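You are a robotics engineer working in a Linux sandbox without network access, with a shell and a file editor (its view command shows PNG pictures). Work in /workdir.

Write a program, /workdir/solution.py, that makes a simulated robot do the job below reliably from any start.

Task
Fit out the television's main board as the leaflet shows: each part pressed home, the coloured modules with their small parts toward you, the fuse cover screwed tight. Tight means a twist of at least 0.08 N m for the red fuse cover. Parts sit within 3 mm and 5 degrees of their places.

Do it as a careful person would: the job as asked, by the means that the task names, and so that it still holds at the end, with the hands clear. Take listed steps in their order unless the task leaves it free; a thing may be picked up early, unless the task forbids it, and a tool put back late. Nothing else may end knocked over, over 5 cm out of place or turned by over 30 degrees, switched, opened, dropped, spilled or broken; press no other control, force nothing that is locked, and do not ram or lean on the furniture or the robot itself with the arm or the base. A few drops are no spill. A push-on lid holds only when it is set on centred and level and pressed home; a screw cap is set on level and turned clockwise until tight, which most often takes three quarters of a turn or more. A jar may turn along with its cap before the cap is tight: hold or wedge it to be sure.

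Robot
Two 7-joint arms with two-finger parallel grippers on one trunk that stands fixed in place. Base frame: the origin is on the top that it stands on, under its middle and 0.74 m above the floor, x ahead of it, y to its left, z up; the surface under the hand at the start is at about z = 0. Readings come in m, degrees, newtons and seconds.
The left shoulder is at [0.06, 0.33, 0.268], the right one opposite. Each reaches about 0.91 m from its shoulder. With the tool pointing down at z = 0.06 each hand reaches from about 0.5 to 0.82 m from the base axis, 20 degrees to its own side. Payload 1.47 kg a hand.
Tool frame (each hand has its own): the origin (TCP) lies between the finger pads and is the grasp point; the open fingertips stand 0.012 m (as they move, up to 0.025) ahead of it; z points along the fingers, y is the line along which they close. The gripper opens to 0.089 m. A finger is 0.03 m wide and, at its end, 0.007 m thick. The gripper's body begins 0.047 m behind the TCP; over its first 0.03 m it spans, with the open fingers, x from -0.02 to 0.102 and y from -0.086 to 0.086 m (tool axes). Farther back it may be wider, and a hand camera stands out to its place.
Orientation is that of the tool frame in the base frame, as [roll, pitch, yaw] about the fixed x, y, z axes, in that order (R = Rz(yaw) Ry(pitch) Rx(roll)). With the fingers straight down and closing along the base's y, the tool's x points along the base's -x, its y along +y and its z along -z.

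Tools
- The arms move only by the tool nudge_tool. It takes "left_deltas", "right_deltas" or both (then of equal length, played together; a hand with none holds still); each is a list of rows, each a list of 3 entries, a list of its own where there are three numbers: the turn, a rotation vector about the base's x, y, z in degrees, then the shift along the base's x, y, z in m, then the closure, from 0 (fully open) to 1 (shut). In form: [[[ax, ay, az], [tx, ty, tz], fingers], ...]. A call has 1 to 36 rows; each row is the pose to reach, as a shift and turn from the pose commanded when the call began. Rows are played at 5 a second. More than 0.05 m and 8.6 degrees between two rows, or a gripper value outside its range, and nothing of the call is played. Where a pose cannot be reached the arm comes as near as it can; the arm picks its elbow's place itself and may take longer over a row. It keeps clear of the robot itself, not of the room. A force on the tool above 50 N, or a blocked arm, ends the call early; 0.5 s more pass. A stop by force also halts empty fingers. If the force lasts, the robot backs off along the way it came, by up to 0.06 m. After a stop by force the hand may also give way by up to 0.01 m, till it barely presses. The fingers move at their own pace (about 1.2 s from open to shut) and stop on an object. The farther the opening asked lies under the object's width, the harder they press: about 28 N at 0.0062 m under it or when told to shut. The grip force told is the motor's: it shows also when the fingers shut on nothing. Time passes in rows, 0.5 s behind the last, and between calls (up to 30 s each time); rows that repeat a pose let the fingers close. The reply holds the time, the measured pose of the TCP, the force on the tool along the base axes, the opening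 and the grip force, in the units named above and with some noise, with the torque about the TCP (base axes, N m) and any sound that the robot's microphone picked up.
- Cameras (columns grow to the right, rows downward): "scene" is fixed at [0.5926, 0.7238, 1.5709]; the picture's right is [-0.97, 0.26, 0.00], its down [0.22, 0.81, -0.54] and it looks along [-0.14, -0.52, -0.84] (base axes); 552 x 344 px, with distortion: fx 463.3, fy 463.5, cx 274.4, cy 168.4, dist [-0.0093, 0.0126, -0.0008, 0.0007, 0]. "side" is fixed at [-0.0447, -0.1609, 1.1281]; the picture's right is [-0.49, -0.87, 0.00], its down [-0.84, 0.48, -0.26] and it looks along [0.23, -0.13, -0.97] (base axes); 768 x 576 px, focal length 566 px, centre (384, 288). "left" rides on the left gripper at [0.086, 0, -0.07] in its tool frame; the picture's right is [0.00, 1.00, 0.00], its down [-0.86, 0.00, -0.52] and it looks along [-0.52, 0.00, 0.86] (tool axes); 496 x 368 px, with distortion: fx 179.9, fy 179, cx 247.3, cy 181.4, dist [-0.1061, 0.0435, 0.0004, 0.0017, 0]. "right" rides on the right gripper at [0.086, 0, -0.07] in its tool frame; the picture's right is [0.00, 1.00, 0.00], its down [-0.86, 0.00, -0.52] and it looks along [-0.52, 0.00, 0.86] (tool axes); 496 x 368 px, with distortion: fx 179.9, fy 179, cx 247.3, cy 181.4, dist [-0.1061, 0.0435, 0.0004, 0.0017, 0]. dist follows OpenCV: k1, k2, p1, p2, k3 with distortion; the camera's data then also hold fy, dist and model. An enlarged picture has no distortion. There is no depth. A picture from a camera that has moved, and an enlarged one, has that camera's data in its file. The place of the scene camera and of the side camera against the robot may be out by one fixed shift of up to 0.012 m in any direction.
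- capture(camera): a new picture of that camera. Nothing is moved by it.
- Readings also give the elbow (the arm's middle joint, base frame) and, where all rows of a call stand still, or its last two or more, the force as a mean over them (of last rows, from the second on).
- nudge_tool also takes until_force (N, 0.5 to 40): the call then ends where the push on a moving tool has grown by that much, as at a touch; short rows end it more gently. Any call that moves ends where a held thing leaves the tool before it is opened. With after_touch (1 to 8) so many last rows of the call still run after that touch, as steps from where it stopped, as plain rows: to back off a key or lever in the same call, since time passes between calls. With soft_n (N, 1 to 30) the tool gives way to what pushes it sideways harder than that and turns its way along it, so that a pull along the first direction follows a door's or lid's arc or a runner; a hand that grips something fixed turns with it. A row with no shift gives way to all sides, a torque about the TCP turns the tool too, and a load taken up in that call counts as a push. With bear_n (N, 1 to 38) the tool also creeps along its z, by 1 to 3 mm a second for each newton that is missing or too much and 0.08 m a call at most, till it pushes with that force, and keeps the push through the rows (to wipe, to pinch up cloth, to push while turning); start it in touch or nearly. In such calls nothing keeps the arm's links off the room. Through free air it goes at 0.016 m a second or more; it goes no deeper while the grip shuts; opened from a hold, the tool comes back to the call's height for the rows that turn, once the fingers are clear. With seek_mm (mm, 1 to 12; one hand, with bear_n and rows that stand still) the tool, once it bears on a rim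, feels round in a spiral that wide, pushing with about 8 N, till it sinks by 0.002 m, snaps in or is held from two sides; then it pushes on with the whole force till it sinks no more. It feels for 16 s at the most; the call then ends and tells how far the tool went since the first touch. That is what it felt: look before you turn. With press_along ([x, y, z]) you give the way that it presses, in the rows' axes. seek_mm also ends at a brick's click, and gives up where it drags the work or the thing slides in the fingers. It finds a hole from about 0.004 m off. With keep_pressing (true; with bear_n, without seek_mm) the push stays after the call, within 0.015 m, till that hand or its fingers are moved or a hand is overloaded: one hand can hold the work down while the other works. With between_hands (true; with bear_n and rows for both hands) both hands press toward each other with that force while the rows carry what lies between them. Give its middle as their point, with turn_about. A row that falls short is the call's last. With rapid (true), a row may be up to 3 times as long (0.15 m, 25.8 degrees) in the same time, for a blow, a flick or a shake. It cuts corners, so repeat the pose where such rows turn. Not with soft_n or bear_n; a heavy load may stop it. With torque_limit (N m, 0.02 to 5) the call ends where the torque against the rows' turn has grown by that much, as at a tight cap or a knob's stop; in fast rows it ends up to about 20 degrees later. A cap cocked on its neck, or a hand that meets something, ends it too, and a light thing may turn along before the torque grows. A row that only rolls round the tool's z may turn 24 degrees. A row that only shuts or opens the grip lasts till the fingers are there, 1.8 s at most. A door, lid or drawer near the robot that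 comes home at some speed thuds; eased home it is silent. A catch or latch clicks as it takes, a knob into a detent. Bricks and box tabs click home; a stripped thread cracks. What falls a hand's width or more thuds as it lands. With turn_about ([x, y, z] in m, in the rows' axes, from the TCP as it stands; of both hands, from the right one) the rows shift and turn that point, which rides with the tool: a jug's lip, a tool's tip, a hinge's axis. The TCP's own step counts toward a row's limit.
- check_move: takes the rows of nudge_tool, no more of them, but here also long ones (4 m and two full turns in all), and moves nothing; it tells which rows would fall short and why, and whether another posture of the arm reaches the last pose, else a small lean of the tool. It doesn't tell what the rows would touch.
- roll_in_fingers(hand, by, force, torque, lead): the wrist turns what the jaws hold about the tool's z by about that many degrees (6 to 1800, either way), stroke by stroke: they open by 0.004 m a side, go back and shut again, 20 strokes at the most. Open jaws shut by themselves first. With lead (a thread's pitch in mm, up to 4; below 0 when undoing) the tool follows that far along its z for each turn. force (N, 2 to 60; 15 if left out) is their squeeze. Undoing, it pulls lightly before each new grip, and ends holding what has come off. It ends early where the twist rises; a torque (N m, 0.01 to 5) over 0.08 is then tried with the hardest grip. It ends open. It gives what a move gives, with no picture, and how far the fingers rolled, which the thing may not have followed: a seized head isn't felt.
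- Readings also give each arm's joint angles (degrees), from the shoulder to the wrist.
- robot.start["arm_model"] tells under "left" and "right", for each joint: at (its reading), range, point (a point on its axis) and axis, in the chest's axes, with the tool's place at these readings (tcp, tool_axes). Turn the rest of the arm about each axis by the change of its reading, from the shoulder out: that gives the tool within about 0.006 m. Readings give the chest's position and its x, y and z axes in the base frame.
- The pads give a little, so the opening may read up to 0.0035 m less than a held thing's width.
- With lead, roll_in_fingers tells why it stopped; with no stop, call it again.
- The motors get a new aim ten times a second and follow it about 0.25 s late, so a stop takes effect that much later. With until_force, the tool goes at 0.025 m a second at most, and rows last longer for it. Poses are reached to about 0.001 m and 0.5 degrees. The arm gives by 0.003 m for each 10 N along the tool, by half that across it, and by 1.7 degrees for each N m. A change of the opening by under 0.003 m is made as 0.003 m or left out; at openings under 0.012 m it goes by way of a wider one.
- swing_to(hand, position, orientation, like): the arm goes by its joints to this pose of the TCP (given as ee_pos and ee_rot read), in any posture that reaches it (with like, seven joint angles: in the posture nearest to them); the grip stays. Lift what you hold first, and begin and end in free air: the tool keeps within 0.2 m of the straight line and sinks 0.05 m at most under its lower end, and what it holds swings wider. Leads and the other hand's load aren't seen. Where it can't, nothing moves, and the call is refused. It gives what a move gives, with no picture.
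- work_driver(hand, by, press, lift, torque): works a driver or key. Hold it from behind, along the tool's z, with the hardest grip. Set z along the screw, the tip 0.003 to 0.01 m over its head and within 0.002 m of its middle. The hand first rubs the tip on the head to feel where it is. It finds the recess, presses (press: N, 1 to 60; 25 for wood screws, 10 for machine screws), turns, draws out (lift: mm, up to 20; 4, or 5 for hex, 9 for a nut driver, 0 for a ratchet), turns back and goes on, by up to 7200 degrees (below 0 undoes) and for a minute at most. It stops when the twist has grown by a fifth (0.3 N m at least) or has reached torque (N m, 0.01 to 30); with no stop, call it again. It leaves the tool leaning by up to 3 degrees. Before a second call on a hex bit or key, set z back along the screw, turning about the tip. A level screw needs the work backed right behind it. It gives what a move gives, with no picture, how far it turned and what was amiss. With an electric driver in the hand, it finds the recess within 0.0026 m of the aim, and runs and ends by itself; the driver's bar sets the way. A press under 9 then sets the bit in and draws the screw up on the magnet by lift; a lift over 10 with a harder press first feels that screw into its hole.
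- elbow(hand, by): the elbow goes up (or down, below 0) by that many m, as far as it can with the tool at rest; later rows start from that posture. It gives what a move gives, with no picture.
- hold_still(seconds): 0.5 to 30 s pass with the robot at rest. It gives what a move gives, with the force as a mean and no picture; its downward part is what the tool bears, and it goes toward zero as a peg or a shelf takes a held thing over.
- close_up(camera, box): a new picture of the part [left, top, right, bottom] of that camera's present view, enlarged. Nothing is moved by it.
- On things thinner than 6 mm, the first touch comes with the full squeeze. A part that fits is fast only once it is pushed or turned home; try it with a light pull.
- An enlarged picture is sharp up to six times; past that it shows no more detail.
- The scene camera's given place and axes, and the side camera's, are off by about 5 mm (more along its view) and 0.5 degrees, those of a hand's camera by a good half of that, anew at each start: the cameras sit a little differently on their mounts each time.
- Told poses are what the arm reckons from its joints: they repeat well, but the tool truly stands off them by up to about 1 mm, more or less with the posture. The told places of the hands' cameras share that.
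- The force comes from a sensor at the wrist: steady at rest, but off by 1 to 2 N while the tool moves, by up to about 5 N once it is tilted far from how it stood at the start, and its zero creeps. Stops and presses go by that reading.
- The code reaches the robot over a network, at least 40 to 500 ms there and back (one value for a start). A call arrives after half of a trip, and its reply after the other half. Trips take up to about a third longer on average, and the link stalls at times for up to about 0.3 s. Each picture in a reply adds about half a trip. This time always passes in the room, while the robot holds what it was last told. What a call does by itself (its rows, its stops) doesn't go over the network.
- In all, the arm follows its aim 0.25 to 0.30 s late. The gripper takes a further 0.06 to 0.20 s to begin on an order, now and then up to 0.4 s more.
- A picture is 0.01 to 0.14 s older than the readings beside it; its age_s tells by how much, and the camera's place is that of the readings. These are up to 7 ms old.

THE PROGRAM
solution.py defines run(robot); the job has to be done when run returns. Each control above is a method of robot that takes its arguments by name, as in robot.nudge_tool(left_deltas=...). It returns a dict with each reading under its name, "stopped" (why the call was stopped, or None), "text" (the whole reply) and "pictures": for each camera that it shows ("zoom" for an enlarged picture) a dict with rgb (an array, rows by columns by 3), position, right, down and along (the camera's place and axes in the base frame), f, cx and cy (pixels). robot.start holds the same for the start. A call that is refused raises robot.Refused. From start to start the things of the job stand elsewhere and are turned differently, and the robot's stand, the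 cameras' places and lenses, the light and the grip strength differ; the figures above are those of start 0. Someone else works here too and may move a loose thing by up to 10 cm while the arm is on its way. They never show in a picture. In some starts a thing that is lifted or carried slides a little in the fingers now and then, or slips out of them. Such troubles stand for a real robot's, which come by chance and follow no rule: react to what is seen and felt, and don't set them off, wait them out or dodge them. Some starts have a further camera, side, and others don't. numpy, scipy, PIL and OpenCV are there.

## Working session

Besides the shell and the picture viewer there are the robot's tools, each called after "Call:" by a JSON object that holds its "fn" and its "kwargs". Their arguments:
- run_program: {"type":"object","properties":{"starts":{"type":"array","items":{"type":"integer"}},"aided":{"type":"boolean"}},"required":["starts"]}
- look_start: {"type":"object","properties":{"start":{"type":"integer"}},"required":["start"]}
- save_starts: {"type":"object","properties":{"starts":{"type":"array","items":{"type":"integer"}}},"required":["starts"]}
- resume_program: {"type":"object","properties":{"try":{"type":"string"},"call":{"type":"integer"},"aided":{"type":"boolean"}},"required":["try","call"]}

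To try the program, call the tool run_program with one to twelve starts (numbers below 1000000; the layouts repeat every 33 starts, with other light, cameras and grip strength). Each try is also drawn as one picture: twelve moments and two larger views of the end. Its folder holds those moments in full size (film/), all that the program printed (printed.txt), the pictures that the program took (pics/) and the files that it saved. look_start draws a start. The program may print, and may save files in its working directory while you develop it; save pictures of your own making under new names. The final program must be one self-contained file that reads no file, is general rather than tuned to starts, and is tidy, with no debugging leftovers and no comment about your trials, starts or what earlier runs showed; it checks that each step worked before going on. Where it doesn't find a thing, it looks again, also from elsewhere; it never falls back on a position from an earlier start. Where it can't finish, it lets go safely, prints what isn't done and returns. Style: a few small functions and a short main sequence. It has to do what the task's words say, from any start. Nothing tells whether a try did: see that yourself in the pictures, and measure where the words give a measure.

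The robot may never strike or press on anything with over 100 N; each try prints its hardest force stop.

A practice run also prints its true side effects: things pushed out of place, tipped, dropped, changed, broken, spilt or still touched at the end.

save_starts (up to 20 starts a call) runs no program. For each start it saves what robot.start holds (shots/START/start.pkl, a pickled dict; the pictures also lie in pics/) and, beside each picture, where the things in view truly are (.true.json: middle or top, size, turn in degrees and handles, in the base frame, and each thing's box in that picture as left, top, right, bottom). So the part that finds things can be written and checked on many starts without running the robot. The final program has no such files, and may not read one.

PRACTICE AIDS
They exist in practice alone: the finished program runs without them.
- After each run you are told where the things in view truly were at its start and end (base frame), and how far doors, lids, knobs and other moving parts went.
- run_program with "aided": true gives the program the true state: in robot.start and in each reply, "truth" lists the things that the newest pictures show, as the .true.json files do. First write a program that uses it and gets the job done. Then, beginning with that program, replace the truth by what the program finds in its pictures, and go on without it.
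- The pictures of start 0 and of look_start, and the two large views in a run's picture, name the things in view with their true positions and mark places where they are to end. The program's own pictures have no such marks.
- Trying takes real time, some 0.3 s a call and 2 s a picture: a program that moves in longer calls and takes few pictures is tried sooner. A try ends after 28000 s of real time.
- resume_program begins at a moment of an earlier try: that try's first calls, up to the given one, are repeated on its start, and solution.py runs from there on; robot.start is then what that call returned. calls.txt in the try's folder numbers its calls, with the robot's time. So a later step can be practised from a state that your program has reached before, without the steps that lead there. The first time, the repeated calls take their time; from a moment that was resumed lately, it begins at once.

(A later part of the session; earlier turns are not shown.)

Call:
{"fn": "run_program", "kwargs": {"starts": [330,331,334,339,342,352,356,360], "aided": true}}

```text
start 330: the program ran to its end; ended at 3712 s after 1953 calls; force stops 0; side effects: none; picture: runs/023_start330/film.png
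truly, at the start (base frame, m): copper shield can middle [0.037, -0.096, 0.027], turned 6.0 degrees; copper shield can middle [0.466, -0.112, 0.027], turned -21.0 degrees; red plug-in module middle [0.297, -0.008, 0.032], turned -90.0 degrees; yellow plug-in module middle [0.237, 0.078, 0.032], turned -90.0 degrees; blue plug-in module middle [0.357, 0.078, 0.032], turned -90.0 degrees; green plug-in module middle [0.357, -0.008, 0.032], turned -90.0 degrees; white plug-in module middle [0.297, 0.078, 0.032], turned -90.0 degrees; tuner module middle [0.44, 0.119, 0.009], turned 94.0 degrees; orange relay middle [0.094, -0.433, 0.009], turned 73.0 degrees; orange relay middle [0.556, -0.543, 0.009], turned 178.0 degrees; flyback transformer middle [0.528, -0.655, 0.016], turned -70.0 degrees; power transformer middle [0.116, -0.67, 0.018], turned -19.0 degrees; smoothing capacitor middle [0.325, -0.511, 0.012], turned -81.0 degrees; smoothing capacitor middle [0.464, -0.471, 0.012], turned 134.0 degrees; heat sink middle [0.456, -0.244, 0.009], turned 50.0 degrees; heat sink middle [0.455, -0.362, 0.009], turned 158.0 degrees
truly, at the end (base frame, m): copper shield can middle [0.315, -0.168, 0.055], turned -90.0 degrees; copper shield can middle [0.315, -0.245, 0.055], turned -90.0 degrees; red plug-in module middle [0.382, -0.164, 0.054], turned -90.0 degrees; yellow plug-in module middle [0.382, -0.231, 0.054], turned -90.0 degrees; blue plug-in module middle [0.382, -0.299, 0.054], turned -90.0 degrees; green plug-in module middle [0.315, -0.167, 0.054], turned -90.0 degrees; white plug-in module middle [0.315, -0.245, 0.054], turned -90.0 degrees; tuner module middle [0.244, -0.17, 0.053], turned 90.0 degrees; orange relay middle [0.244, -0.235, 0.047],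 turned 90.0 degrees; orange relay middle [0.244, -0.282, 0.047], turned -90.0 degrees; flyback transformer middle [0.384, -0.418, 0.06], turned 90.0 degrees; power transformer middle [0.116, -0.67, 0.018], turned -19.0 degrees; smoothing capacitor middle [0.315, -0.368, 0.049], turned 58.0 degrees; smoothing capacitor middle [0.315, -0.42, 0.049], turned 90.0 degrees; heat sink middle [0.315, -0.312, 0.045], turned 90.0 degrees; heat sink middle [0.382, -0.36, 0.045], turned -90.0 degrees
Stopped: the fuse cover can't be brought anywhere. Not fitted: fuse cover, power transformer.

start 331: the program ran to its end; ended at 3013 s after 1550 calls; force stops 1, the hardest at 50 N; side effects: none; picture: runs/023_start331/film.png
truly, at the start (base frame, m): long fuse middle [0.287, -0.525, 0.022], turned -90.0 degrees; copper shield can middle [0.508, -0.008, 0.027], turned -175.0 degrees; copper shield can middle [0.422, 0.305, 0.027], turned 103.0 degrees; red plug-in module middle [0.347, 0.142, 0.032], turned -90.0 degrees; yellow plug-in module middle [0.287, 0.228, 0.032], turned -90.0 degrees; blue plug-in module middle [0.407, 0.228, 0.032], turned -90.0 degrees; green plug-in module middle [0.407, 0.142, 0.032], turned -90.0 degrees; white plug-in module middle [0.347, 0.228, 0.032], turned -90.0 degrees; tuner module middle [0.521, 0.165, 0.009], turned 40.0 degrees; orange relay middle [0.229, -0.278, 0.009], turned 101.0 degrees; orange relay middle [0.52, -0.463, 0.009], turned -133.0 degrees; flyback transformer middle [0.525, -0.389, 0.016], turned -82.0 degrees; power transformer middle [0.678, -0.437, 0.018], turned 46.0 degrees; smoothing capacitor middle [0.294, -0.601, 0.012], turned -118.0 degrees; smoothing capacitor middle [0.535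, -0.221, 0.012], turned 78.0 degrees; heat sink middle [0.207, -0.333, 0.009], turned 10.0 degrees
truly, at the end (base frame, m): copper shield can middle [0.365, -0.095, 0.055], turned -90.0 degrees; copper shield can middle [0.365, -0.018, 0.055], turned 89.0 degrees; red plug-in module middle [0.432, -0.015, 0.054], turned -90.0 degrees; yellow plug-in module middle [0.432, -0.082, 0.054], turned -90.0 degrees; blue plug-in module middle [0.432, -0.149, 0.054], turned -90.0 degrees; green plug-in module middle [0.365, -0.018, 0.054], turned -90.0 degrees; white plug-in module middle [0.365, -0.094, 0.054], turned -90.0 degrees; tuner module middle [0.294, -0.02, 0.053], turned 91.0 degrees; orange relay middle [0.294, -0.085, 0.047], turned 90.0 degrees; orange relay middle [0.294, -0.132, 0.047], turned -90.0 degrees; flyback transformer middle [0.433, -0.268, 0.059], turned -90.0 degrees; power transformer middle [0.295, -0.258, 0.052], turned 90.0 degrees; smoothing capacitor middle [0.365, -0.27, 0.049], turned -51.0 degrees; smoothing capacitor middle [0.365, -0.218, 0.049], turned -60.0 degrees; heat sink middle [0.365, -0.162, 0.045], turned -90.0 degrees; heat sink middle [0.432, -0.21, 0.045], turned -89.0 degrees

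start 334: the program ran to its end; ended at 2247 s after 1329 calls; force stops 0; side effects: none; picture: runs/023_start334/film.png
truly, at the start (base frame, m): long fuse middle [0.237, -0.325, 0.022], turned -90.0 degrees; copper shield can middle [0.231, 0.501, 0.027], turned 5.0 degrees; copper shield can middle [0.505, 0.493, 0.027], turned 64.0 degrees; red plug-in module middle [0.297, 0.342, 0.032], turned -90.0 degrees; yellow plug-in module middle [0.237, 0.428, 0.032], turned -90.0 degrees; blue plug-in module middle [0.357, 0.428, 0.032], turned -90.0 degrees; green plug-in module middle [0.357, 0.342, 0.032], turned -90.0 degrees; white plug-in module middle [0.297, 0.428, 0.032], turned -90.0 degrees; tuner module middle [0.454, 0.175, 0.009], turned 89.0 degrees; orange relay middle [0.073, 0.07, 0.009], turned -74.0 degrees; orange relay middle [0.498, -0.247, 0.009], turned 165.0 degrees; flyback transformer middle [0.427, -0.241, 0.016], turned -27.0 degrees; power transformer middle [0.133, -0.112, 0.018], turned 89.0 degrees; smoothing capacitor middle [0.559, -0.205, 0.012], turned 116.0 degrees; smoothing capacitor middle [0.195, -0.158, 0.012], turned -93.0 degrees; heat sink middle [0.457, -0.027, 0.009], turned 147.0 degrees
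truly, at the end (base frame, m): long fuse middle [0.244, 0.015, 0.046], turned -93.0 degrees; copper shield can middle [0.315, 0.105, 0.055], turned -90.0 degrees; copper shield can middle [0.315, 0.182, 0.055], turned 90.0 degrees; red plug-in module middle [0.382, 0.185, 0.054], turned -90.0 degrees; yellow plug-in module middle [0.382, 0.117, 0.054], turned -90.0 degrees; blue plug-in module middle [0.382, 0.051, 0.054], turned -89.0 degrees; green plug-in module middle [0.315, 0.182, 0.054], turned -91.0 degrees; white plug-in module middle [0.315, 0.105, 0.054], turned -91.0 degrees; tuner module middle [0.244, 0.18, 0.053], turned -90.0 degrees; orange relay middle [0.244, 0.116, 0.048], turned -90.0 degrees; orange relay middle [0.244, 0.068, 0.047], turned 90.0 degrees; flyback transformer middle [0.382, -0.068, 0.059], turned -90.0 degrees; power transformer middle [0.244, -0.058, 0.052], turned -90.0 degrees; smoothing capacitor middle [0.315, -0.07, 0.049], turned 31.0 degrees; smoothing capacitor middle [0.315, -0.018, 0.049], turned -179.0 degrees; heat sink middle [0.382, -0.01, 0.045], turned -90.0 degrees

start 339: the program ran to its end; ended at 7171 s after 4535 calls; force stops 0; side effects: none; picture: runs/023_start339/film.png
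truly, at the start (base frame, m): copper shield can middle [0.394, 0.371, 0.027], turned -27.0 degrees; copper shield can middle [0.387, 0.502, 0.027], turned -118.0 degrees; red plug-in module middle [0.247, 0.342, 0.032], turned -90.0 degrees; yellow plug-in module middle [0.187, 0.428, 0.032], turned -90.0 degrees; blue plug-in module middle [0.307, 0.428, 0.032], turned -90.0 degrees; green plug-in module middle [0.307, 0.342, 0.032], turned -90.0 degrees; white plug-in module middle [0.247, 0.428, 0.032], turned -90.0 degrees; tuner module middle [0.256, 0.515, 0.009], turned 167.0 degrees; orange relay middle [0.225, -0.268, 0.015], turned 122.0 degrees; orange relay middle [0.218, -0.141, 0.009], turned 47.0 degrees; flyback transformer middle [0.397, 0.096, 0.016], turned 72.0 degrees; power transformer middle [0.381, -0.297, 0.018], turned 36.0 degrees; smoothing capacitor middle [0.503, -0.339, 0.012], turned 60.0 degrees; smoothing capacitor middle [0.377, -0.162, 0.012], turned 163.0 degrees; heat sink middle [0.108, 0.063, 0.009], turned 31.0 degrees; heat sink middle [0.055, -0.14, 0.009], turned 93.0 degrees
truly, at the end (base frame, m): long fuse middle [0.087, -0.138, 0.016], turned -87.0 degrees; copper shield can middle [0.265, 0.105, 0.055], turned -90.0 degrees; copper shield can middle [0.265, 0.182, 0.055], turned 90.0 degrees; red plug-in module middle [0.332, 0.185, 0.054], turned -90.0 degrees; yellow plug-in module middle [0.331, 0.117, 0.054], turned -90.0 degrees; blue plug-in module middle [0.332, 0.051, 0.054], turned -90.0 degrees; green plug-in module middle [0.265, 0.183, 0.054], turned -89.0 degrees; white plug-in module middle [0.265, 0.104, 0.054], turned -91.0 degrees; tuner module middle [0.194, 0.18, 0.053], turned -90.0 degrees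; orange relay middle [0.194, 0.068, 0.047], turned 90.0 degrees; orange relay middle [0.194, 0.115, 0.047], turned 90.0 degrees; flyback transformer middle [0.332, -0.068, 0.059], turned 91.0 degrees; power transformer middle [0.381, -0.297, 0.018], turned 36.0 degrees; smoothing capacitor middle [0.265, -0.07, 0.049], turned 60.0 degrees; smoothing capacitor middle [0.265, -0.018, 0.049], turned 147.0 degrees; heat sink middle [0.332, -0.01, 0.045], turned 90.0 degrees
Stopped: no fuse is to be found. Not fitted: fuse, fuse cover, power transformer.

start 342: the program ran to its end; ended at 2601 s after 1302 calls; force stops 0; side effects: none; picture: runs/023_start342/film.png
truly, at the start (base frame, m): long fuse middle [0.237, -0.575, 0.022], turned -90.0 degrees; copper shield can middle [0.444, -0.1, 0.027], turned -49.0 degrees; copper shield can middle [0.439, 0.11, 0.027], turned 140.0 degrees; red plug-in module middle [0.297, 0.092, 0.032], turned -90.0 degrees; yellow plug-in module middle [0.237, 0.178, 0.032], turned -90.0 degrees; blue plug-in module middle [0.357, 0.178, 0.032], turned -90.0 degrees; green plug-in module middle [0.357, 0.092, 0.032], turned -90.0 degrees; white plug-in module middle [0.297, 0.178, 0.032], turned -90.0 degrees; tuner module middle [0.545, 0.16, 0.009], turned 12.0 degrees; orange relay middle [0.394, -0.45, 0.009], turned 132.0 degrees; orange relay middle [0.2, -0.392, 0.009], turned -81.0 degrees; flyback transformer middle [0.454, -0.234, 0.016], turned -59.0 degrees; power transformer middle [0.155, -0.491, 0.018], turned 142.0 degrees; smoothing capacitor middle [0.453, -0.456, 0.012], turned -89.0 degrees; smoothing capacitor middle [0.232, -0.635, 0.013], turned -85.0 degrees; heat sink middle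 [0.502, -0.615, 0.009], turned -176.0 degrees
truly, at the end (base frame, m): long fuse middle [0.244, -0.235, 0.046], turned 30.0 degrees; copper shield can middle [0.315, -0.145, 0.055], turned -90.0 degrees; copper shield can middle [0.315, -0.068, 0.055], turned 90.0 degrees; red plug-in module middle [0.382, -0.065, 0.054], turned -91.0 degrees; yellow plug-in module middle [0.382, -0.132, 0.054], turned -90.0 degrees; blue plug-in module middle [0.382, -0.199, 0.054], turned -90.0 degrees; green plug-in module middle [0.315, -0.068, 0.054], turned -91.0 degrees; white plug-in module middle [0.315, -0.145, 0.054], turned -89.0 degrees; tuner module middle [0.244, -0.069, 0.053], turned -91.0 degrees; orange relay middle [0.244, -0.182, 0.047], turned -90.0 degrees; orange relay middle [0.244, -0.135, 0.047], turned -90.0 degrees; flyback transformer middle [0.383, -0.318, 0.059], turned 90.0 degrees; power transformer middle [0.244, -0.308, 0.052], turned 90.0 degrees; smoothing capacitor middle [0.315, -0.268, 0.049], turned 150.0 degrees; smoothing capacitor middle [0.315, -0.32, 0.049], turned 90.0 degrees; heat sink middle [0.382, -0.26, 0.045], turned 89.0 degrees

start 352: the program ran to its end; ended at 2594 s after 1371 calls; force stops 0; side effects: none; picture: runs/023_start352/film.png
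truly, at the start (base frame, m): long fuse middle [0.237, -0.475, 0.022], turned -90.0 degrees; copper shield can middle [0.413, 0.305, 0.027], turned 64.0 degrees; copper shield can middle [0.178, 0.193, 0.027], turned -28.0 degrees; red plug-in module middle [0.297, 0.192, 0.032], turned -90.0 degrees; yellow plug-in module middle [0.237, 0.278, 0.032], turned -90.0 degrees; blue plug-in module middle [0.357, 0.278, 0.032], turned -90.0 degrees; green plug-in module middle [0.357, 0.192, 0.032], turned -90.0 degrees; white plug-in module middle [0.297, 0.278, 0.032], turned -90.0 degrees; tuner module middle [0.466, -0.012, 0.009], turned 141.0 degrees; orange relay middle [0.182, 0.009, 0.009], turned -139.0 degrees; orange relay middle [0.131, -0.457, 0.009], turned -71.0 degrees; flyback transformer middle [0.407, -0.43, 0.016], turned -102.0 degrees; power transformer middle [0.553, -0.461, 0.018], turned 91.0 degrees; smoothing capacitor middle [0.246, -0.297, 0.012], turned 77.0 degrees; smoothing capacitor middle [0.447, -0.104, 0.012], turned 22.0 degrees; heat sink middle [0.497, -0.384, 0.009], turned -115.0 degrees
truly, at the end (base frame, m): long fuse middle [0.244, -0.135, 0.046], turned -30.0 degrees; copper shield can middle [0.315, 0.032, 0.055], turned 90.0 degrees; copper shield can middle [0.315, -0.045, 0.055], turned -90.0 degrees; red plug-in module middle [0.382, 0.035, 0.054], turned -90.0 degrees; yellow plug-in module middle [0.382, -0.032, 0.054], turned -90.0 degrees; blue plug-in module middle [0.382, -0.099, 0.054], turned -90.0 degrees; green plug-in module middle [0.315, 0.032, 0.054], turned -91.0 degrees; white plug-in module middle [0.315, -0.045, 0.054], turned -90.0 degrees; tuner module middle [0.244, 0.03, 0.053], turned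 89.0 degrees; orange relay middle [0.244, -0.035, 0.047], turned -90.0 degrees; orange relay middle [0.244, -0.082, 0.047], turned -89.0 degrees; flyback transformer middle [0.382, -0.218, 0.059], turned 90.0 degrees; power transformer middle [0.244, -0.208, 0.052], turned -90.0 degrees; smoothing capacitor middle [0.315, -0.168, 0.049], turned 121.0 degrees; smoothing capacitor middle [0.315, -0.22, 0.049], turned -110.0 degrees; heat sink middle [0.315, -0.112, 0.045], turned 90.0 degrees

start 356: the program ran to its end; ended at 2150 s after 1262 calls; force stops 0; side effects: none; picture: runs/023_start356/film.png
truly, at the start (base frame, m): long fuse middle [0.287, -0.425, 0.022], turned -90.0 degrees; copper shield can middle [0.492, 0.343, 0.027], turned 135.0 degrees; copper shield can middle [0.522, 0.229, 0.027], turned -68.0 degrees; red plug-in module middle [0.347, 0.242, 0.032], turned -90.0 degrees; yellow plug-in module middle [0.287, 0.328, 0.032], turned -90.0 degrees; blue plug-in module middle [0.407, 0.328, 0.032], turned -90.0 degrees; green plug-in module middle [0.407, 0.242, 0.032], turned -90.0 degrees; white plug-in module middle [0.347, 0.328, 0.032], turned -90.0 degrees; tuner module middle [0.234, 0.376, 0.012], turned -153.0 degrees; orange relay middle [0.48, -0.454, 0.009], turned 8.0 degrees; orange relay middle [0.243, -0.113, 0.009], turned -47.0 degrees; flyback transformer middle [0.5, -0.156, 0.016], turned 48.0 degrees; power transformer middle [0.247, -0.354, 0.022], turned -33.0 degrees; smoothing capacitor middle [0.126, -0.172, 0.012], turned 141.0 degrees; smoothing capacitor middle [0.207, -0.496, 0.012], turned 109.0 degrees; heat sink middle [0.529, -0.345, 0.009], turned 64.0 degrees
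truly, at the end (base frame, m): long fuse middle [0.294, -0.085, 0.046], turned -32.0 degrees; copper shield can middle [0.365, 0.082, 0.055], turned 90.0 degrees; copper shield can middle [0.365, 0.005, 0.055], turned -90.0 degrees; red plug-in module middle [0.432, 0.086, 0.054], turned -90.0 degrees; yellow plug-in module middle [0.432, 0.018, 0.054], turned -90.0 degrees; blue plug-in module middle [0.432, -0.049, 0.054], turned -90.0 degrees; green plug-in module middle [0.365, 0.082, 0.054], turned -91.0 degrees; white plug-in module middle [0.365, 0.005, 0.054], turned -90.0 degrees; tuner module middle [0.294, 0.08, 0.053], turned -90.0 degrees; orange relay middle [0.294, -0.032, 0.048], turned 90.0 degrees; orange relay middle [0.294, 0.015, 0.047], turned -90.0 degrees; flyback transformer middle [0.432, -0.168, 0.059], turned -90.0 degrees; power transformer middle [0.294, -0.158, 0.052], turned 90.0 degrees; smoothing capacitor middle [0.365, -0.118, 0.049], turned -29.0 degrees; smoothing capacitor middle [0.365, -0.17, 0.049], turned -2.0 degrees; heat sink middle [0.365, -0.062, 0.045], turned 90.0 degrees

start 360: the program ran to its end; ended at 2831 s after 1325 calls; force stops 1, the hardest at 50 N; side effects: none; picture: runs/023_start360/film.png
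truly, at the start (base frame, m): long fuse middle [0.287, -0.325, 0.022], turned -90.0 degrees; copper shield can middle [0.649, 0.414, 0.027], turned -48.0 degrees; copper shield can middle [0.511, 0.233, 0.027], turned -116.0 degrees; red plug-in module middle [0.347, 0.342, 0.032], turned -90.0 degrees; yellow plug-in module middle [0.287, 0.428, 0.032], turned -90.0 degrees; blue plug-in module middle [0.407, 0.428, 0.032], turned -90.0 degrees; green plug-in module middle [0.407, 0.342, 0.032], turned -90.0 degrees; white plug-in module middle [0.347, 0.428, 0.032], turned -90.0 degrees; tuner module middle [0.51, 0.086, 0.009], turned -164.0 degrees; orange relay middle [0.52, -0.107, 0.009], turned 108.0 degrees; orange relay middle [0.572, -0.317, 0.009], turned -109.0 degrees; flyback transformer middle [0.164, -0.039, 0.016], turned -44.0 degrees; power transformer middle [0.484, -0.297, 0.018], turned -150.0 degrees; smoothing capacitor middle [0.456, -0.212, 0.012], turned -88.0 degrees; smoothing capacitor middle [0.608, -0.177, 0.012], turned 149.0 degrees; heat sink middle [0.544, -0.366, 0.009], turned -96.0 degrees
truly, at the end (base frame, m): long fuse middle [0.294, 0.015, 0.046], turned -32.0 degrees; copper shield can middle [0.365, 0.182, 0.055], turned -90.0 degrees; copper shield can middle [0.365, 0.105, 0.055], turned -90.0 degrees; red plug-in module middle [0.432, 0.185, 0.054], turned -90.0 degrees; yellow plug-in module middle [0.432, 0.119, 0.054], turned -90.0 degrees; blue plug-in module middle [0.432, 0.051, 0.054], turned -91.0 degrees; green plug-in module middle [0.365, 0.182, 0.054], turned -90.0 degrees; white plug-in module middle [0.365, 0.105, 0.054], turned -90.0 degrees; tuner module middle [0.294, 0.18, 0.053], turned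 -90.0 degrees; orange relay middle [0.294, 0.115, 0.047], turned 90.0 degrees; orange relay middle [0.294, 0.068, 0.047], turned 90.0 degrees; flyback transformer middle [0.432, -0.068, 0.059], turned -90.0 degrees; power transformer middle [0.294, -0.058, 0.052], turned -90.0 degrees; smoothing capacitor middle [0.365, -0.018, 0.049], turned -91.0 degrees; smoothing capacitor middle [0.365, -0.07, 0.049], turned 119.0 degrees; heat sink middle [0.365, 0.038, 0.045], turned 89.0 degrees
```

```bash
cd /workdir; for r in runs/023*; do echo "## $r"; grep -E "SETBACK|FORGET|Trace|END|REFUSED|RESULT.*False|   \. " $r/log.txt | grep -v "swing_to was refused: it found\|REFUSED swing_to it found" | cut -c1-170 | head -24; done
```

```text
## runs/023_start330
 460   779    . nudge_tool stopped in row 3 (right hand): the held thing left the tool; the commanded  []
 460   779 SETBACK the heat sink slipped out of the fingers
 460   779 FORGET heat sink [ 457. -245.   10.] carry
 999  1739    . swing_to stopped (right hand): the held thing left the tool; the commanded pose is n ['heard: thud']
 999  1739 SETBACK the relay slipped out of the fingers
 999  1739 FORGET relay [  95. -433.    9.] carry
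1286  2208 insert(2s) RESULT relay False
1492  2693    . roll_in_fingers the arm has no room for the strokes []
1493  2741    . roll_in_fingers it has come off its thread and is still held []
1505  2839    . roll_in_fingers the grip shut on nothing []
1506  2842    . roll_in_fingers the jaws are shut, and hold nothing []
1508  2846 SETBACK the fuse cover slipped out of the fingers
1508  2846 FORGET fuse cover [ 241. -336.   78.] carry
1535  2898 SETBACK the left hand is caught: stopped in row 1 (left hand): the force on the tool changed by as much as was asked; the commanded pose now lies on the row's 
1536  2900 SETBACK the left hand is caught: stopped in row 1 (left hand): the force on the tool changed by as much as was asked; the commanded pose now lies on the row's 
1537  2903 SETBACK the left hand is caught: stopped in row 1 (left hand): the force on the tool changed by as much as was asked; the commanded pose now lies on the row's 
1538  2906 SETBACK the left hand is caught: stopped in row 1 (left hand): the force on the tool changed by as much as was asked; the commanded pose now lies on the row's 
1539  2910 SETBACK the left hand is caught: stopped in row 1 (left hand): the force on the tool changed by as much as was asked; the commanded pose now lies on the row's 
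1544  2918 SETBACK the fuse cover can't be brought anywhere
1544  2918 FORGET fuse cover [ 244. -335.   56.] carry
1573  2969 SETBACK the left hand is caught: stopped in row 1 (left hand): the force on the tool changed by as much as was asked; the commanded pose now lies on the row's 
1574  2972 SETBACK the left hand is caught: stopped in row 1 (left hand): the force on the tool changed by as much as was asked; the commanded pose now lies on the row's 
1575  2974 SETBACK the left hand is caught: stopped in row 1 (left hand): the force on the tool changed by as much as was asked; the commanded pose now lies on the row's 
1576  2977 SETBACK the left hand is caught: stopped in row 1 (left hand): the force on the tool changed by as much as was asked; the commanded pose now lies on the row's 
## runs/023_start331
 425   759 SETBACK the heat sink isn't where it was
 425   759 FORGET heat sink [ 535. -125.   10.] carry
 652  1185    . nudge_tool stopped in row 3 (left hand): the force on the tool passed its limit at 50  []
 875  1597 SETBACK the right arm can't get there: no clear way
 875  1597 FORGET capacitor [ 294. -602.   13.] carry
1291  2411    . nudge_tool stopped in row 2 (right hand): the held thing left the tool; the commanded  []
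1291  2411 SETBACK the fuse cover slipped out of the fingers
1291  2411 FORGET fuse cover [ 138. -483.   14.] carry
1374  2656    . roll_in_fingers the twist at the wrist rose to the torque asked for []
1449  2812    . nudge_tool stopped in row 5 (right hand): the held thing left the tool; the commanded  []
1449  2812 SETBACK the power transformer slipped out of the fingers
1449  2812 FORGET power transformer [ 612. -420.   24.] carry
1550  3013 END wall 2756 cpu 197
## runs/023_start334
1252  2115    . roll_in_fingers the twist at the wrist rose to the torque asked for []
1329  2247 END wall 2139 cpu 168
## runs/023_start339
 467   738 SETBACK the heat sink isn't where it was
 467   738 FORGET heat sink [108.  61.  10.] carry
 661  1077 SETBACK the right arm can't get there: no clear way
 661  1077 SETBACK the right arm can't get there: no clear way
 661  1077 SETBACK the right arm can't get there: no clear way
 661  1077 SETBACK the right arm can't get there: no clear way
 661  1077 SETBACK the right arm can't get there: no clear way
 666  1114 SETBACK the heat sink can't be brought anywhere
 666  1114 FORGET heat sink [   2. -181.   18.] carry
 709  1193 SETBACK the right arm can't get there: no clear way
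 709  1193 FORGET heat sink [   1. -182.   18.] carry
 755  1282 SETBACK the left arm can't get there: no clear way
 755  1282 FORGET heat sink [   2. -182.   18.] carry
1375  2239 FORGET relay [  64. -141.   20.] carry
1420  2292 FORGET relay [  64. -140.   20.] carry
1506  2436    . swing_to stopped (right hand): the arm was blocked (forearm on something outside); t []
1506  2436 SETBACK the right arm didn't arrive: stopped (right hand): the arm was blocked (forearm on something outside); the commanded pose is now the measured one
1507  2438    . swing_to stopped (right hand): the arm was blocked (forearm on something outside); t []
1507  2438 SETBACK the right arm didn't arrive: stopped (right hand): the arm was blocked (forearm on something outside); the commanded pose is now the measured one
1508  2441    . swing_to stopped (right hand): the arm was blocked; the commanded pose is now the me []
1508  2441 SETBACK the right arm didn't arrive: stopped (right hand): the arm was blocked; the commanded pose is now the measured one
1509  2444    . swing_to stopped (right hand): the arm was blocked (forearm on something outside); t []
1509  2444 SETBACK the right arm didn't arrive: stopped (right hand): the arm was blocked (forearm on something outside); the commanded pose is now the measured one
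1603  2603 SETBACK the fuse isn't where it was
## runs/023_start342
1229  2444    . roll_in_fingers the twist at the wrist rose to the torque asked for []
1302  2601 END wall 2343 cpu 168
## runs/023_start352
1042  1898    . nudge_tool stopped in row 3 (right hand): the held thing left the tool; the commanded  []
1042  1898 SETBACK the relay slipped out of the fingers
1042  1898 FORGET relay [118. -90.  19.] carry
1103  1996 SETBACK the right arm can't get there: no clear way
1103  1996 FORGET relay [ 131. -456.   10.] carry
1118  2031 SETBACK the right arm can't get there: no clear way
1118  2031 FORGET relay [ 131. -456.   10.] carry
1295  2455    . roll_in_fingers the twist at the wrist rose to the torque asked for []
1371  2594 END wall 2446 cpu 195
## runs/023_start356
1166  1983    . roll_in_fingers the twist at the wrist rose to the torque asked for []
1262  2150 END wall 2061 cpu 141
## runs/023_start360
 630  1276    . nudge_tool stopped in row 3 (left hand): the force on the tool passed its limit at 50  []
1252  2672    . roll_in_fingers the twist at the wrist rose to the torque asked for []
1325  2831 END wall 2530 cpu 153
```

```bash
cd /workdir; awk '$1>=1478 && $1<=1545' runs/023_start330/log.txt | cut -c1-330; echo; awk '$1>=1255 && $1<=1320' runs/023_start330/log.txt | cut -c1-230
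```

```text
1478  2556 take   sup 0.56 refined [ 0.5  0.6 -0.1  0.7 -0.8  0. ] opening 23.2
1483  2567 check_hold   sup 0.56 0.52 0.55 0.32 change [-0.7  0.3  0.6 -0.3  0.8 -0. ] z[ -2   0 100] 
1485  2569 line_up   sup 0.49 socket [-0.6  0.8 -0.1]
1488  2574 touch_down   by [  0.1  -0.4 -18.2] force [-0.2  0.1  0.3] over floor 9.2
1490  2577 press   nosnap 6.0:6 5.9:0 xy [-0.2  0.2] left [-0.6  0.   0.3]
1491  2637    text  | fingers rolled: 473.0 | strokes: 9
1492  2693    . roll_in_fingers the arm has no room for the strokes []
1492  2693    text  | fingers rolled: 211.0 | strokes: 8 | stopped: the arm has no room for the strokes
1493  2741    . roll_in_fingers it has come off its thread and is still held []
1493  2741    text  | fingers rolled: -671.0 | strokes: 6 | stopped: it has come off its thread and is still held
1494  2742 screw_home False left 18.4
1497  2751 check_hold   sup 0.49 0.17 0.18 0.42 change [-0.4  0.3 11.3 -0.1 10.1 -0.4] z[-18   0  98] 
1499  2754 line_up   sup 0.48 socket [-0.4  0.5 -0.1]
1502  2759 touch_down   by [  0.5   0.2 -21.2] force [0.2 0.  0.5] over floor 5.9
1504  2762 press   nosnap 2.9:6 2.9:0 xy [0.1 0. ] left [-0.2  0.   0.5]
1505  2839    . roll_in_fingers the grip shut on nothing []
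1505  2839    text  | fingers rolled: 913.0 | strokes: 7 | stopped: the grip shut on nothing
1506  2842    . roll_in_fingers the jaws are shut, and hold nothing []
1506  2842    text  | fingers rolled: 0.0 | strokes: 0 | stopped: the jaws are shut, and hold nothing
1507  2842 screw_home False left 13.0
1508  2846 SETBACK the fuse cover slipped out of the fingers
1508  2846 FORGET fuse cover [ 241. -336.   78.] carry
1517  2864 inspect fuse cove [ 250 -334   44] ->  [ 244.3 -334.9   55.6] z[  0   1 100] y[  0 100  -1]  (fus:0.65)
1517  2864 survey missing [] power  [ 116 -670   18]; fuse c [ 244 -335   56]
1523  2876 inspect fuse cove [ 244 -335   56] ->  [ 244.5 -335.4   54.7] z[  0   0 100] y[  0 100   0]  (fus:0.63)
1523  2876 first_move left stopovers 0 cost 1.9 lean 0/0 w 23.3 open 37/37 tool [-0.  -0.  28.5] to [ 244.4 -335.7   41.3]
1534  2896 take   sup 0.60 refined [ 0.1  0.2  1.3  0.5 -0.   0. ] opening 23.2
1535  2898 SETBACK the left hand is caught: stopped in row 1 (left hand): the force on the tool changed by as much as was asked; the commanded pose now lies on the row's line, as far along as the tool got
1535  2898 move_on left stopovers 0 cost 0.4 lean 0/0 w 23.3 open 0/37 tool [-0. -0. 29.] to [ 244.4 -335.7   41.3]
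1536  2900 SETBACK the left hand is caught: stopped in row 1 (left hand): the force on the tool changed by as much as was asked; the commanded pose now lies on the row's line, as far along as the tool got
1536  2900 move_on left stopovers 3 cost 1.1 lean 0/0 w 23.3 open 0/37 tool [-0. -0. 29.] to [ 100.5 -150.     0.1]
1537  2903 SETBACK the left hand is caught: stopped in row 1 (left hand): the force on the tool changed by as much as was asked; the commanded pose now lies on the row's line, as far along as the tool got
1537  2903 move_on NONE
1538  2906 SETBACK the left hand is caught: stopped in row 1 (left hand): the force on the tool changed by as much as was asked; the commanded pose now lies on the row's line, as far along as the tool got
1538  2906 move_on(2s) left stopovers 2 cost 0.8 lean 0/0 w 23.3 open 0/37 tool [-0. -0. 29.] to [ 140.5 -170.2    0. ]
1539  2910 SETBACK the left hand is caught: stopped in row 1 (left hand): the force on the tool changed by as much as was asked; the commanded pose now lies on the row's line, as far along as the tool got
1539  2910 move_on(2s) left stopovers 2 cost 0.7 lean 0/0 w 23.3 open 0/37 tool [-0. -0. 29.] to [460.8 -30.9   0. ]
1541  2914 touch_down   by [0. 0. 0.] force [-0.3  0.6  0.3] over floor 71.5
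1544  2918 SETBACK the fuse cover can't be brought anywhere
1544  2918 FORGET fuse cover [ 244. -335.   56.] carry

1263  2175 press   nosnap 7.0:5 7.0:11 7.0:17 7.0:21 7.0:26 6.9:30 6.5:32 5.9:35 4.8:38 3.4:38 3.3:1 xy [-1.3 -3.4] left [-1.  -2.3  0.9]
1266  2183 check_hold   sup 0.56 0.45 0.41 0.37 change [ 0.2 -0.3  0.7  0.2  0.2 -0.1] z[  0  -1 100] T[orange [-0.4 -2.5 -4.7] -90.0 5 [0.054, 0.09]]
1268  2185 line_up   sup 0.53 socket [-0.5  0.3 -0.3]
1271  2190 touch_down   by [ 0.3  0.2 -9.8] force [-0.4  0.1  0.4] over floor 5.5
1282  2204 press   nosnap 2.5:6 2.5:12 2.5:16 2.5:21 2.5:25 2.4:31 2.4:34 0.7:34 -0.1:37 -0.6:41 -0.9:1 xy [ 0.3 -1.7] left [-0.6 -0.1  0.7]
1286  2208 looks_seated   True sup 0.44 misfit [0.5 0.7 2.5] 
1286  2208 insert(2s) RESULT relay False
1294  2222 inspect(2s) relay [ 245 -283   46] ->  [ 242.7 -305.9   41.7] z[100  -3   6] y[ 0 93 37] T[orange [0.7 0.1 0.7] -91.0 90 [0.028, 0.053]] (rel:0.52)
1294  2222 first_move left stopovers 2 cost 3.3 lean 9/30 w 35.0 open 49/49 tool [-23.8   6.8  17.5] to [ 105.3 -178.9    9. ]
1304  2242 take   sup 0.66 refined [ 0.1  0.   0.8  0.6  1.7 -0.5] opening 35.3
1310  2253 check_hold   sup 0.66 0.51 0.56 0.54 change [-0.3  0.1  1.2  0.1  1.   0.1] z[87 50  0] T[orange [-0.1  0.2  1.7] -60.0 90 [0.107, 0.126]]
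1314  2263 touch_down   by [-0.4 -0.6 -3.3] force [-0.1  0.3  0.2] over floor 8.6
```

```bash
cd /workdir; awk '$1>=640 && $1<=800' runs/023_start339/log.txt | cut -c1-200 | grep -v "REFUSED\|was refused"; echo ....; awk '$1>=1365 && $1<=1640' runs/023_start339/log.txt | cut -c1-200| grep -v "REFUSED\|was refused"
```

```text
 644  1039 inspect(18s) heat sink [   8 -181   15] ->  [   3.7 -180.8   20.3] z[  0   0 100] y[ 50 -87   0] T[heat s [0.7 0.2 3.3] -60.0 0 [0.0, 0.034]] (hea:0.41 hea*:0.43)
 644  1039 first_move right stopovers 0 cost 3.6 lean 15/15 w 18.0 open 32/32 tool [-0.  -5.6 37.9] to [264.   37.2  28.3]
 660  1072 take(6s)   sup 0.61 refined [-1.9 -0.8 -1.4 -0.1  0.1 -0.3] opening 18.1
 661  1077 SETBACK the right arm can't get there: no clear way
 661  1077 move_on right stopovers 1 cost 0.8 lean 15/15 w 18.0 open 0/32 tool [-0.  -5.6 38.8] to [ 488.6 -220.8    0. ]
 661  1077 SETBACK the right arm can't get there: no clear way
 661  1077 move_on right stopovers 1 cost 0.8 lean 15/15 w 18.0 open 0/32 tool [-0.  -5.6 38.8] to [ 468.6 -220.8    0. ]
 661  1077 SETBACK the right arm can't get there: no clear way
 661  1077 move_on right stopovers 1 cost 0.8 lean 15/15 w 18.0 open 0/32 tool [-0.  -5.6 38.8] to [ 528.6 -200.7    0. ]
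 661  1077 SETBACK the right arm can't get there: no clear way
 661  1077 move_on right stopovers 2 cost 0.8 lean 15/15 w 18.0 open 0/32 tool [-0.  -5.6 38.8] to [ 488.6 -180.8    0. ]
 661  1077 SETBACK the right arm can't get there: no clear way
 661  1077 move_on right stopovers 2 cost 1.5 lean 15/15 w 18.0 open 0/32 tool [-0.  -5.6 38.8] to [  28.6 -160.9    0. ]
 663  1110 touch_down   by [   0.1    0.8 -108.8] force [-0.2  0.1  0.7] over floor 40.1
 666  1114 SETBACK the heat sink can't be brought anywhere
 666  1114 FORGET heat sink [   2. -181.   18.] carry
 695  1162 inspect(6s) heat sink [ -17 -178    7] ->  [   1.5 -181.9   17.7] z[  0   0 100] y[-50  87   0] T[heat s [-0.5 -0.9  0.7] -60.0 0 [0.0, 0.034]] (hea:0.48 hea*:0.48 hea:0.46 hea*:0.44)
 695  1162 survey(7s) missing [] green  [307 341  30]; white  [248 427  31]; fuse [ 187 -330   16]; power  [ 380 -297   19]; relay [ 225 -272   16]; capaci [ 502 -339   13]; capaci [ 376 -163   13]; r
 707  1186 inspect(3s) heat sink [   2 -182   18] ->  [   1.3 -181.7   17.8] z[  0   0 100] y[-50  86   0] T[heat s [-0.7 -0.7  0.8] -60.0 0 [0.0, 0.034]] (hea:0.47 hea*:0.27)
 707  1186 first_move right stopovers 0 cost 4.5 lean 15/15 w 18.0 open 32/32 tool [-0.  -0.2 39.5] to [264.   37.2  28.3]
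 709  1193 SETBACK the right arm can't get there: no clear way
 709  1193 FORGET heat sink [   1. -182.   18.] carry
 724  1232 inspect heat sink [204 -92  45] -> NOTHING  ()
 743  1261 inspect(4s) heat sink [  -1 -182   16] ->  [   1.4 -181.8   18.3] z[  0   0 100] y[-50  87   0] T[heat s [-0.6 -0.8  1.3] -60.0 0 [0.0, 0.034]] (hea:0.65 hea:0.53)
 743  1261 survey(5s) missing [] green  [307 341  30]; white  [248 427  31]; fuse [ 187 -330   16]; power  [ 380 -297   19]; relay [ 225 -272   16]; capaci [ 502 -339   13]; capaci [ 376 -163   13]; r
 755  1282 inspect(2s) heat sink [   1 -182   18] ->  [   1.6 -181.8   18.1] z[  0   0 100] y[-50  86   0] T[heat s [-0.4 -0.8  1.1] -60.0 0 [0.0, 0.034]] (hea:0.46 hea*:0.46)
 755  1282 first_move left stopovers 0 cost 4.2 lean 15/15 w 18.0 open 32/32 tool [ 0.   9.5 52.4] to [264.   37.2  28.3]
 755  1282 SETBACK the left arm can't get there: no clear way
 755  1282 FORGET heat sink [   2. -182.   18.] carry
 779  1326 inspect(4s) heat sink [   2 -183   15] ->  [   1.5 -181.9   18.4] z[  0   0 100] y[ 50 -87   0] T[heat s [-0.5 -0.9  1.4] -60.0 0 [0.0, 0.034]] (hea:0.65 hea:0.55)
 779  1326 survey(4s) missing [] green  [307 341  30]; white  [248 427  31]; fuse [ 187 -330   16]; power  [ 380 -297   19]; relay [ 225 -272   16]; capaci [ 502 -339   13]; capaci [ 376 -163   13]; r
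 790  1342 inspect(2s) heat sink [   2 -182   18] ->  [   2.2 -182.8   19.5] z[  0   0 100] y[ 49 -87   0] T[heat s [ 0.2 -1.8  2.5] -60.0 0 [0.0, 0.034]] (hea:0.44 hea*:0.36)
 790  1342 first_move right stopovers 0 cost 4.5 lean 15/15 w 18.0 open 32/32 tool [ -0.  -12.7  41.2] to [264.   37.2  28.3]
 799  1359 take   sup 0.66 refined [-1.   1.6 -1.6  0.1  0.1  0.6] opening 18.1
....
1375  2239 FORGET relay [  64. -141.   20.] carry
1386  2252 inspect(2s) relay [  65 -141   16] ->  [  64.6 -141.6   17.9] z[  0   0 100] y[  -1 -100    0] T[orange [ 0.6 -2.6 -0.1] -91.0 0 [0.0, 0.035]] (rel:0.49 rel*:0.48)
1386  2252 survey(3s) missing [] fuse [ 187 -330   16]; power  [ 380 -297   19]; relay [ 225 -272   16]; fuse c [384  -7  14]; relay [  65 -142   18]
1396  2267 inspect(2s) relay [  65 -142   18] ->  [  63.9 -140.4   20.2] z[  0   0 100] y[  1 100   0] T[orange [-0.1 -1.4  2.2] -91.0 0 [0.0, 0.035]] (rel:0.46 rel*:0.46)
1396  2267 first_move left stopovers 0 cost 3.1 lean 15/15 w 22.0 open 36/36 tool [ 6.7  0.  46. ] to [192.9 114.1  28.2]
1420  2292 FORGET relay [  64. -140.   20.] carry
1436  2317 inspect(2s) relay [  63 -139   18] ->  [  64.1 -141.2   19.9] z[  0   0 100] y[  0 100   0] T[orange [ 0.1 -2.2  1.9] -91.0 0 [0.0, 0.035]] (rel:0.47 rel*:0.47)
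1436  2317 survey(3s) missing [] fuse [ 187 -330   16]; power  [ 380 -297   19]; relay [ 225 -272   16]; fuse c [384  -7  14]; relay [  64 -141   20]
1448  2338 inspect(3s) relay [  64 -141   20] ->  [  64.2 -141.    19.5] z[  0   0 100] y[ -4 100   0] T[orange [ 0.2 -2.   1.5] -91.0 0 [0.0, 0.035]] (rel:0.37 rel*:0.37)
1448  2338 first_move right stopovers 0 cost 3.6 lean 15/15 w 18.0 open 32/32 tool [ 0.   7.6 49.5] to [192.9 114.1  28.2]
1459  2361 take   sup 0.75 refined [-0.9  1.6 -0.5  0.1 -0.4 -2.8] opening 18.1
1465  2374 check_hold   sup 0.75 0.51 0.55 0.55 change [-1.6  0.  -0.5 -0.3 -1.1 -0. ] z[ -1   2 100] T[orange [-1.1 -0.8  1.5] 90.0 1 [0.048, 0.084]]
1467  2376 line_up   sup 0.60 socket [-0.3 -0.3  0.2]
1470  2379 touch_down   by [ 0.4  0.  -2.6] force [0.4 0.1 0.1] over floor 12.7
1480  2391 press   SNAP 9.2:3 8.3:5 8.0:8 7.3:12 6.6:14 6.2:15 5.5:19 5.0:23 2.3:20 2.3:-1 xy [0.4 0.1] left [ 0.9  3.3 -0.6]
1484  2395 looks_seated   True sup 0.69 misfit [0.5 2.9 1.7] T[orange [-1.1 -0.9 -1.3] 90.0 1 [0.029, 0.065]]
1484  2395 insert RESULT relay True
1484  2395 ==== STEP 14 relay
1494  2409 inspect(3s) relay [ 225 -272   16] ->  [ 225.5 -270.4   17.3] z[85 53  0] y[-53  85   0] T[orange [ 0.5 -2.4  2.3] 122.0 90 [0.006, 0.024]] (rel:0.38 rel*:0.38)
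1494  2409 first_move right stopovers 1 cost 2.2 lean 30/60 w 22.0 open 36/36 tool [-24.1   0.   34.9] to [ 348.7 -420.8   -0. ]
1504  2429 take   sup 0.64 refined [-0.9  1.5 -0.7  0.1 -0.7 -0.7] opening 22.1
1506  2436    . swing_to stopped (right hand): the arm was blocked (forearm on something outside); t []
1506  2436 SETBACK the right arm didn't arrive: stopped (right hand): the arm was blocked (forearm on something outside); the commanded pose is now the measured one
1506  2436 move_on right stopovers 1 cost 0.9 lean 29/60 w 22.0 open 0/36 tool [-24.5   0.   34.8] to [ 608.6 -180.7    0. ]
1507  2438    . swing_to stopped (right hand): the arm was blocked (forearm on something outside); t []
1507  2438 SETBACK the right arm didn't arrive: stopped (right hand): the arm was blocked (forearm on something outside); the commanded pose is now the measured one
1507  2438 move_on right stopovers 1 cost 0.7 lean 29/60 w 22.0 open 0/36 tool [-24.5   0.   34.8] to [ 368.7 -420.8   -0. ]
1508  2441    . swing_to stopped (right hand): the arm was blocked; the commanded pose is now the me []
1508  2441 SETBACK the right arm didn't arrive: stopped (right hand): the arm was blocked; the commanded pose is now the measured one
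1508  2441 move_on right stopovers 1 cost 0.8 lean 29/60 w 22.0 open 0/36 tool [-24.5   0.   34.8] to [ 448.7 -400.8    0. ]
1509  2444    . swing_to stopped (right hand): the arm was blocked (forearm on something outside); t []
1509  2444 SETBACK the right arm didn't arrive: stopped (right hand): the arm was blocked (forearm on something outside); the commanded pose is now the measured one
1509  2444 move_on right stopovers 2 cost 0.7 lean 29/30 w 22.0 open 0/36 tool [-24.5   0.   34.8] to [ 431.1 -220.8    9. ]
1511  2448 check_hold   sup 0.64 0.59 0.61 0.53 change [ 0.3  0.9  0.5  0.2 -0.1 -0.1] z[100   0   0] T[orange [-0.9 -1.   1.2] 90.0 91 [0.108, 0.126]]
1515  2458 touch_down   by [ 0.1  0.6 -3.5] force [0.3 0.  0.2] over floor 8.3
1524  2469 inspect relay [ 449 -221   10] ->  [ 447.7 -220.3    9.4] z[100   0   3] y[  0 100   1] T[orange [-1.3 -0.3  0.4] 90.0 90 [0.0, 0.018]] (rel:0.57)
1524  2469 first_move right stopovers 1 cost 2.4 lean 28/60 w 22.0 open 36/36 tool [-24.1   0.   34.9] to [ 608.6 -180.7    0. ]
1532  2485 take   sup 0.67 refined [ 0.7 -0.1  1.  -0.6 -0.2 -0.2] opening 22.1
1536  2497 check_hold   sup 0.67 0.59 0.60 0.60 change [ 0.4  0.4 -0.2  0.1 -2.3 -0.1] z[  4   3 100] T[orange [-1.2 -0.6 -0.5] 120.0 2 [0.111, 0.147]]
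1540  2507 touch_down   by [ 0.5 -0.1 -5.3] force [-0.1  0.2  0.4] over floor 6.7
1552  2524 inspect(2s) relay [ 609 -181   17] ->  [ 609.1 -180.2   17.8] z[  0  -1 100] y[-50  87   0] T[orange [-0.9 -0.2 -0.2] 120.0 0 [0.0, 0.035]] (rel:0.57)
1552  2524 first_move right stopovers 0 cost 1.7 lean 1/0 w 18.0 open 32/32 tool [-0.  -0.  41.1] to [192.9  67.1  28.3]
1561  2543 take   sup 0.72 refined [-0.   0.2  0.4  0.4  0.9  0.2] opening 18.1
1568  2556 check_hold   sup 0.72 0.55 0.67 0.42 change [-0.5  0.5  0.9 -0.1  1.9  0. ] z[  0   3 100] T[orange [-0.4  0.  -0.1] 90.0 1 [0.049, 0.085]]
1570  2558 line_up   sup 0.61 socket [ 0.4  0.4 -0.2]
1573  2561 touch_down   by [ 0.2  0.6 -4.2] force [-0.2  0.3 -0.1] over floor 11.7
1582  2572 press   SNAP 7.9:3 7.3:6 6.8:9 6.6:15 5.3:16 5.0:19 4.4:23 1.3:19 1.3:-1 xy [-0.2 -0.2] left [ 0.4  3.3 -1.2]
1586  2576 looks_seated   True sup 0.76 misfit [0.6 1.8 0.9] T[orange [-1.1 -0.9 -1.2] 90.0 1 [0.029, 0.065]]
1586  2576 insert RESULT relay True
1586  2576 ==== STEP 15 fuse
1596  2590 inspect fuse [ 187 -330   16] ->  [ 187.1 -330.8   15.1] z[  0   0 100] y[  0 100   0] T[long f [ 0.1 -5.8 -6.9] -90.0 0 [0.006, 0.038]] (fus:0.45 fus*:0.50)
1596  2590 first_move left stopovers 0 cost 3.2 lean 15/15 w 6.3 open 20/20 tool [ 8.2  0.  46.6] to [192.9  14.   29.4]
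1603  2603 SETBACK the fuse isn't where it was
1603  2603 FORGET fuse [ 187. -331.   15.] carry
1619  2628 inspect fuse [ 186 -326   22] ->  [ 187.6 -331.6   14.3] z[  0   0 100] y[  0 100   0] T[long f [ 0.6 -6.6 -7.7] -90.0 0 [0.006, 0.038]] (fus:0.50 fus*:0.47)
1625  2637 survey(3s) missing [] power  [ 380 -297   19]; fuse c [384  -7  14]; fuse [ 188 -332   14]
1634  2650 inspect fuse [ 188 -332   14] ->  [ 187.5 -331.4   15.2] z[  0   0 100] y[  0 100   0] T[long f [ 0.5 -6.4 -6.8] -90.0 0 [0.006, 0.038]] (fus:0.47 fus*:0.50)
1634  2650 first_move left stopovers 0 cost 3.2 lean 15/15 w 6.3 open 20/20 tool [ 8.2  0.  46.6] to [192.9  14.   29.4]
```

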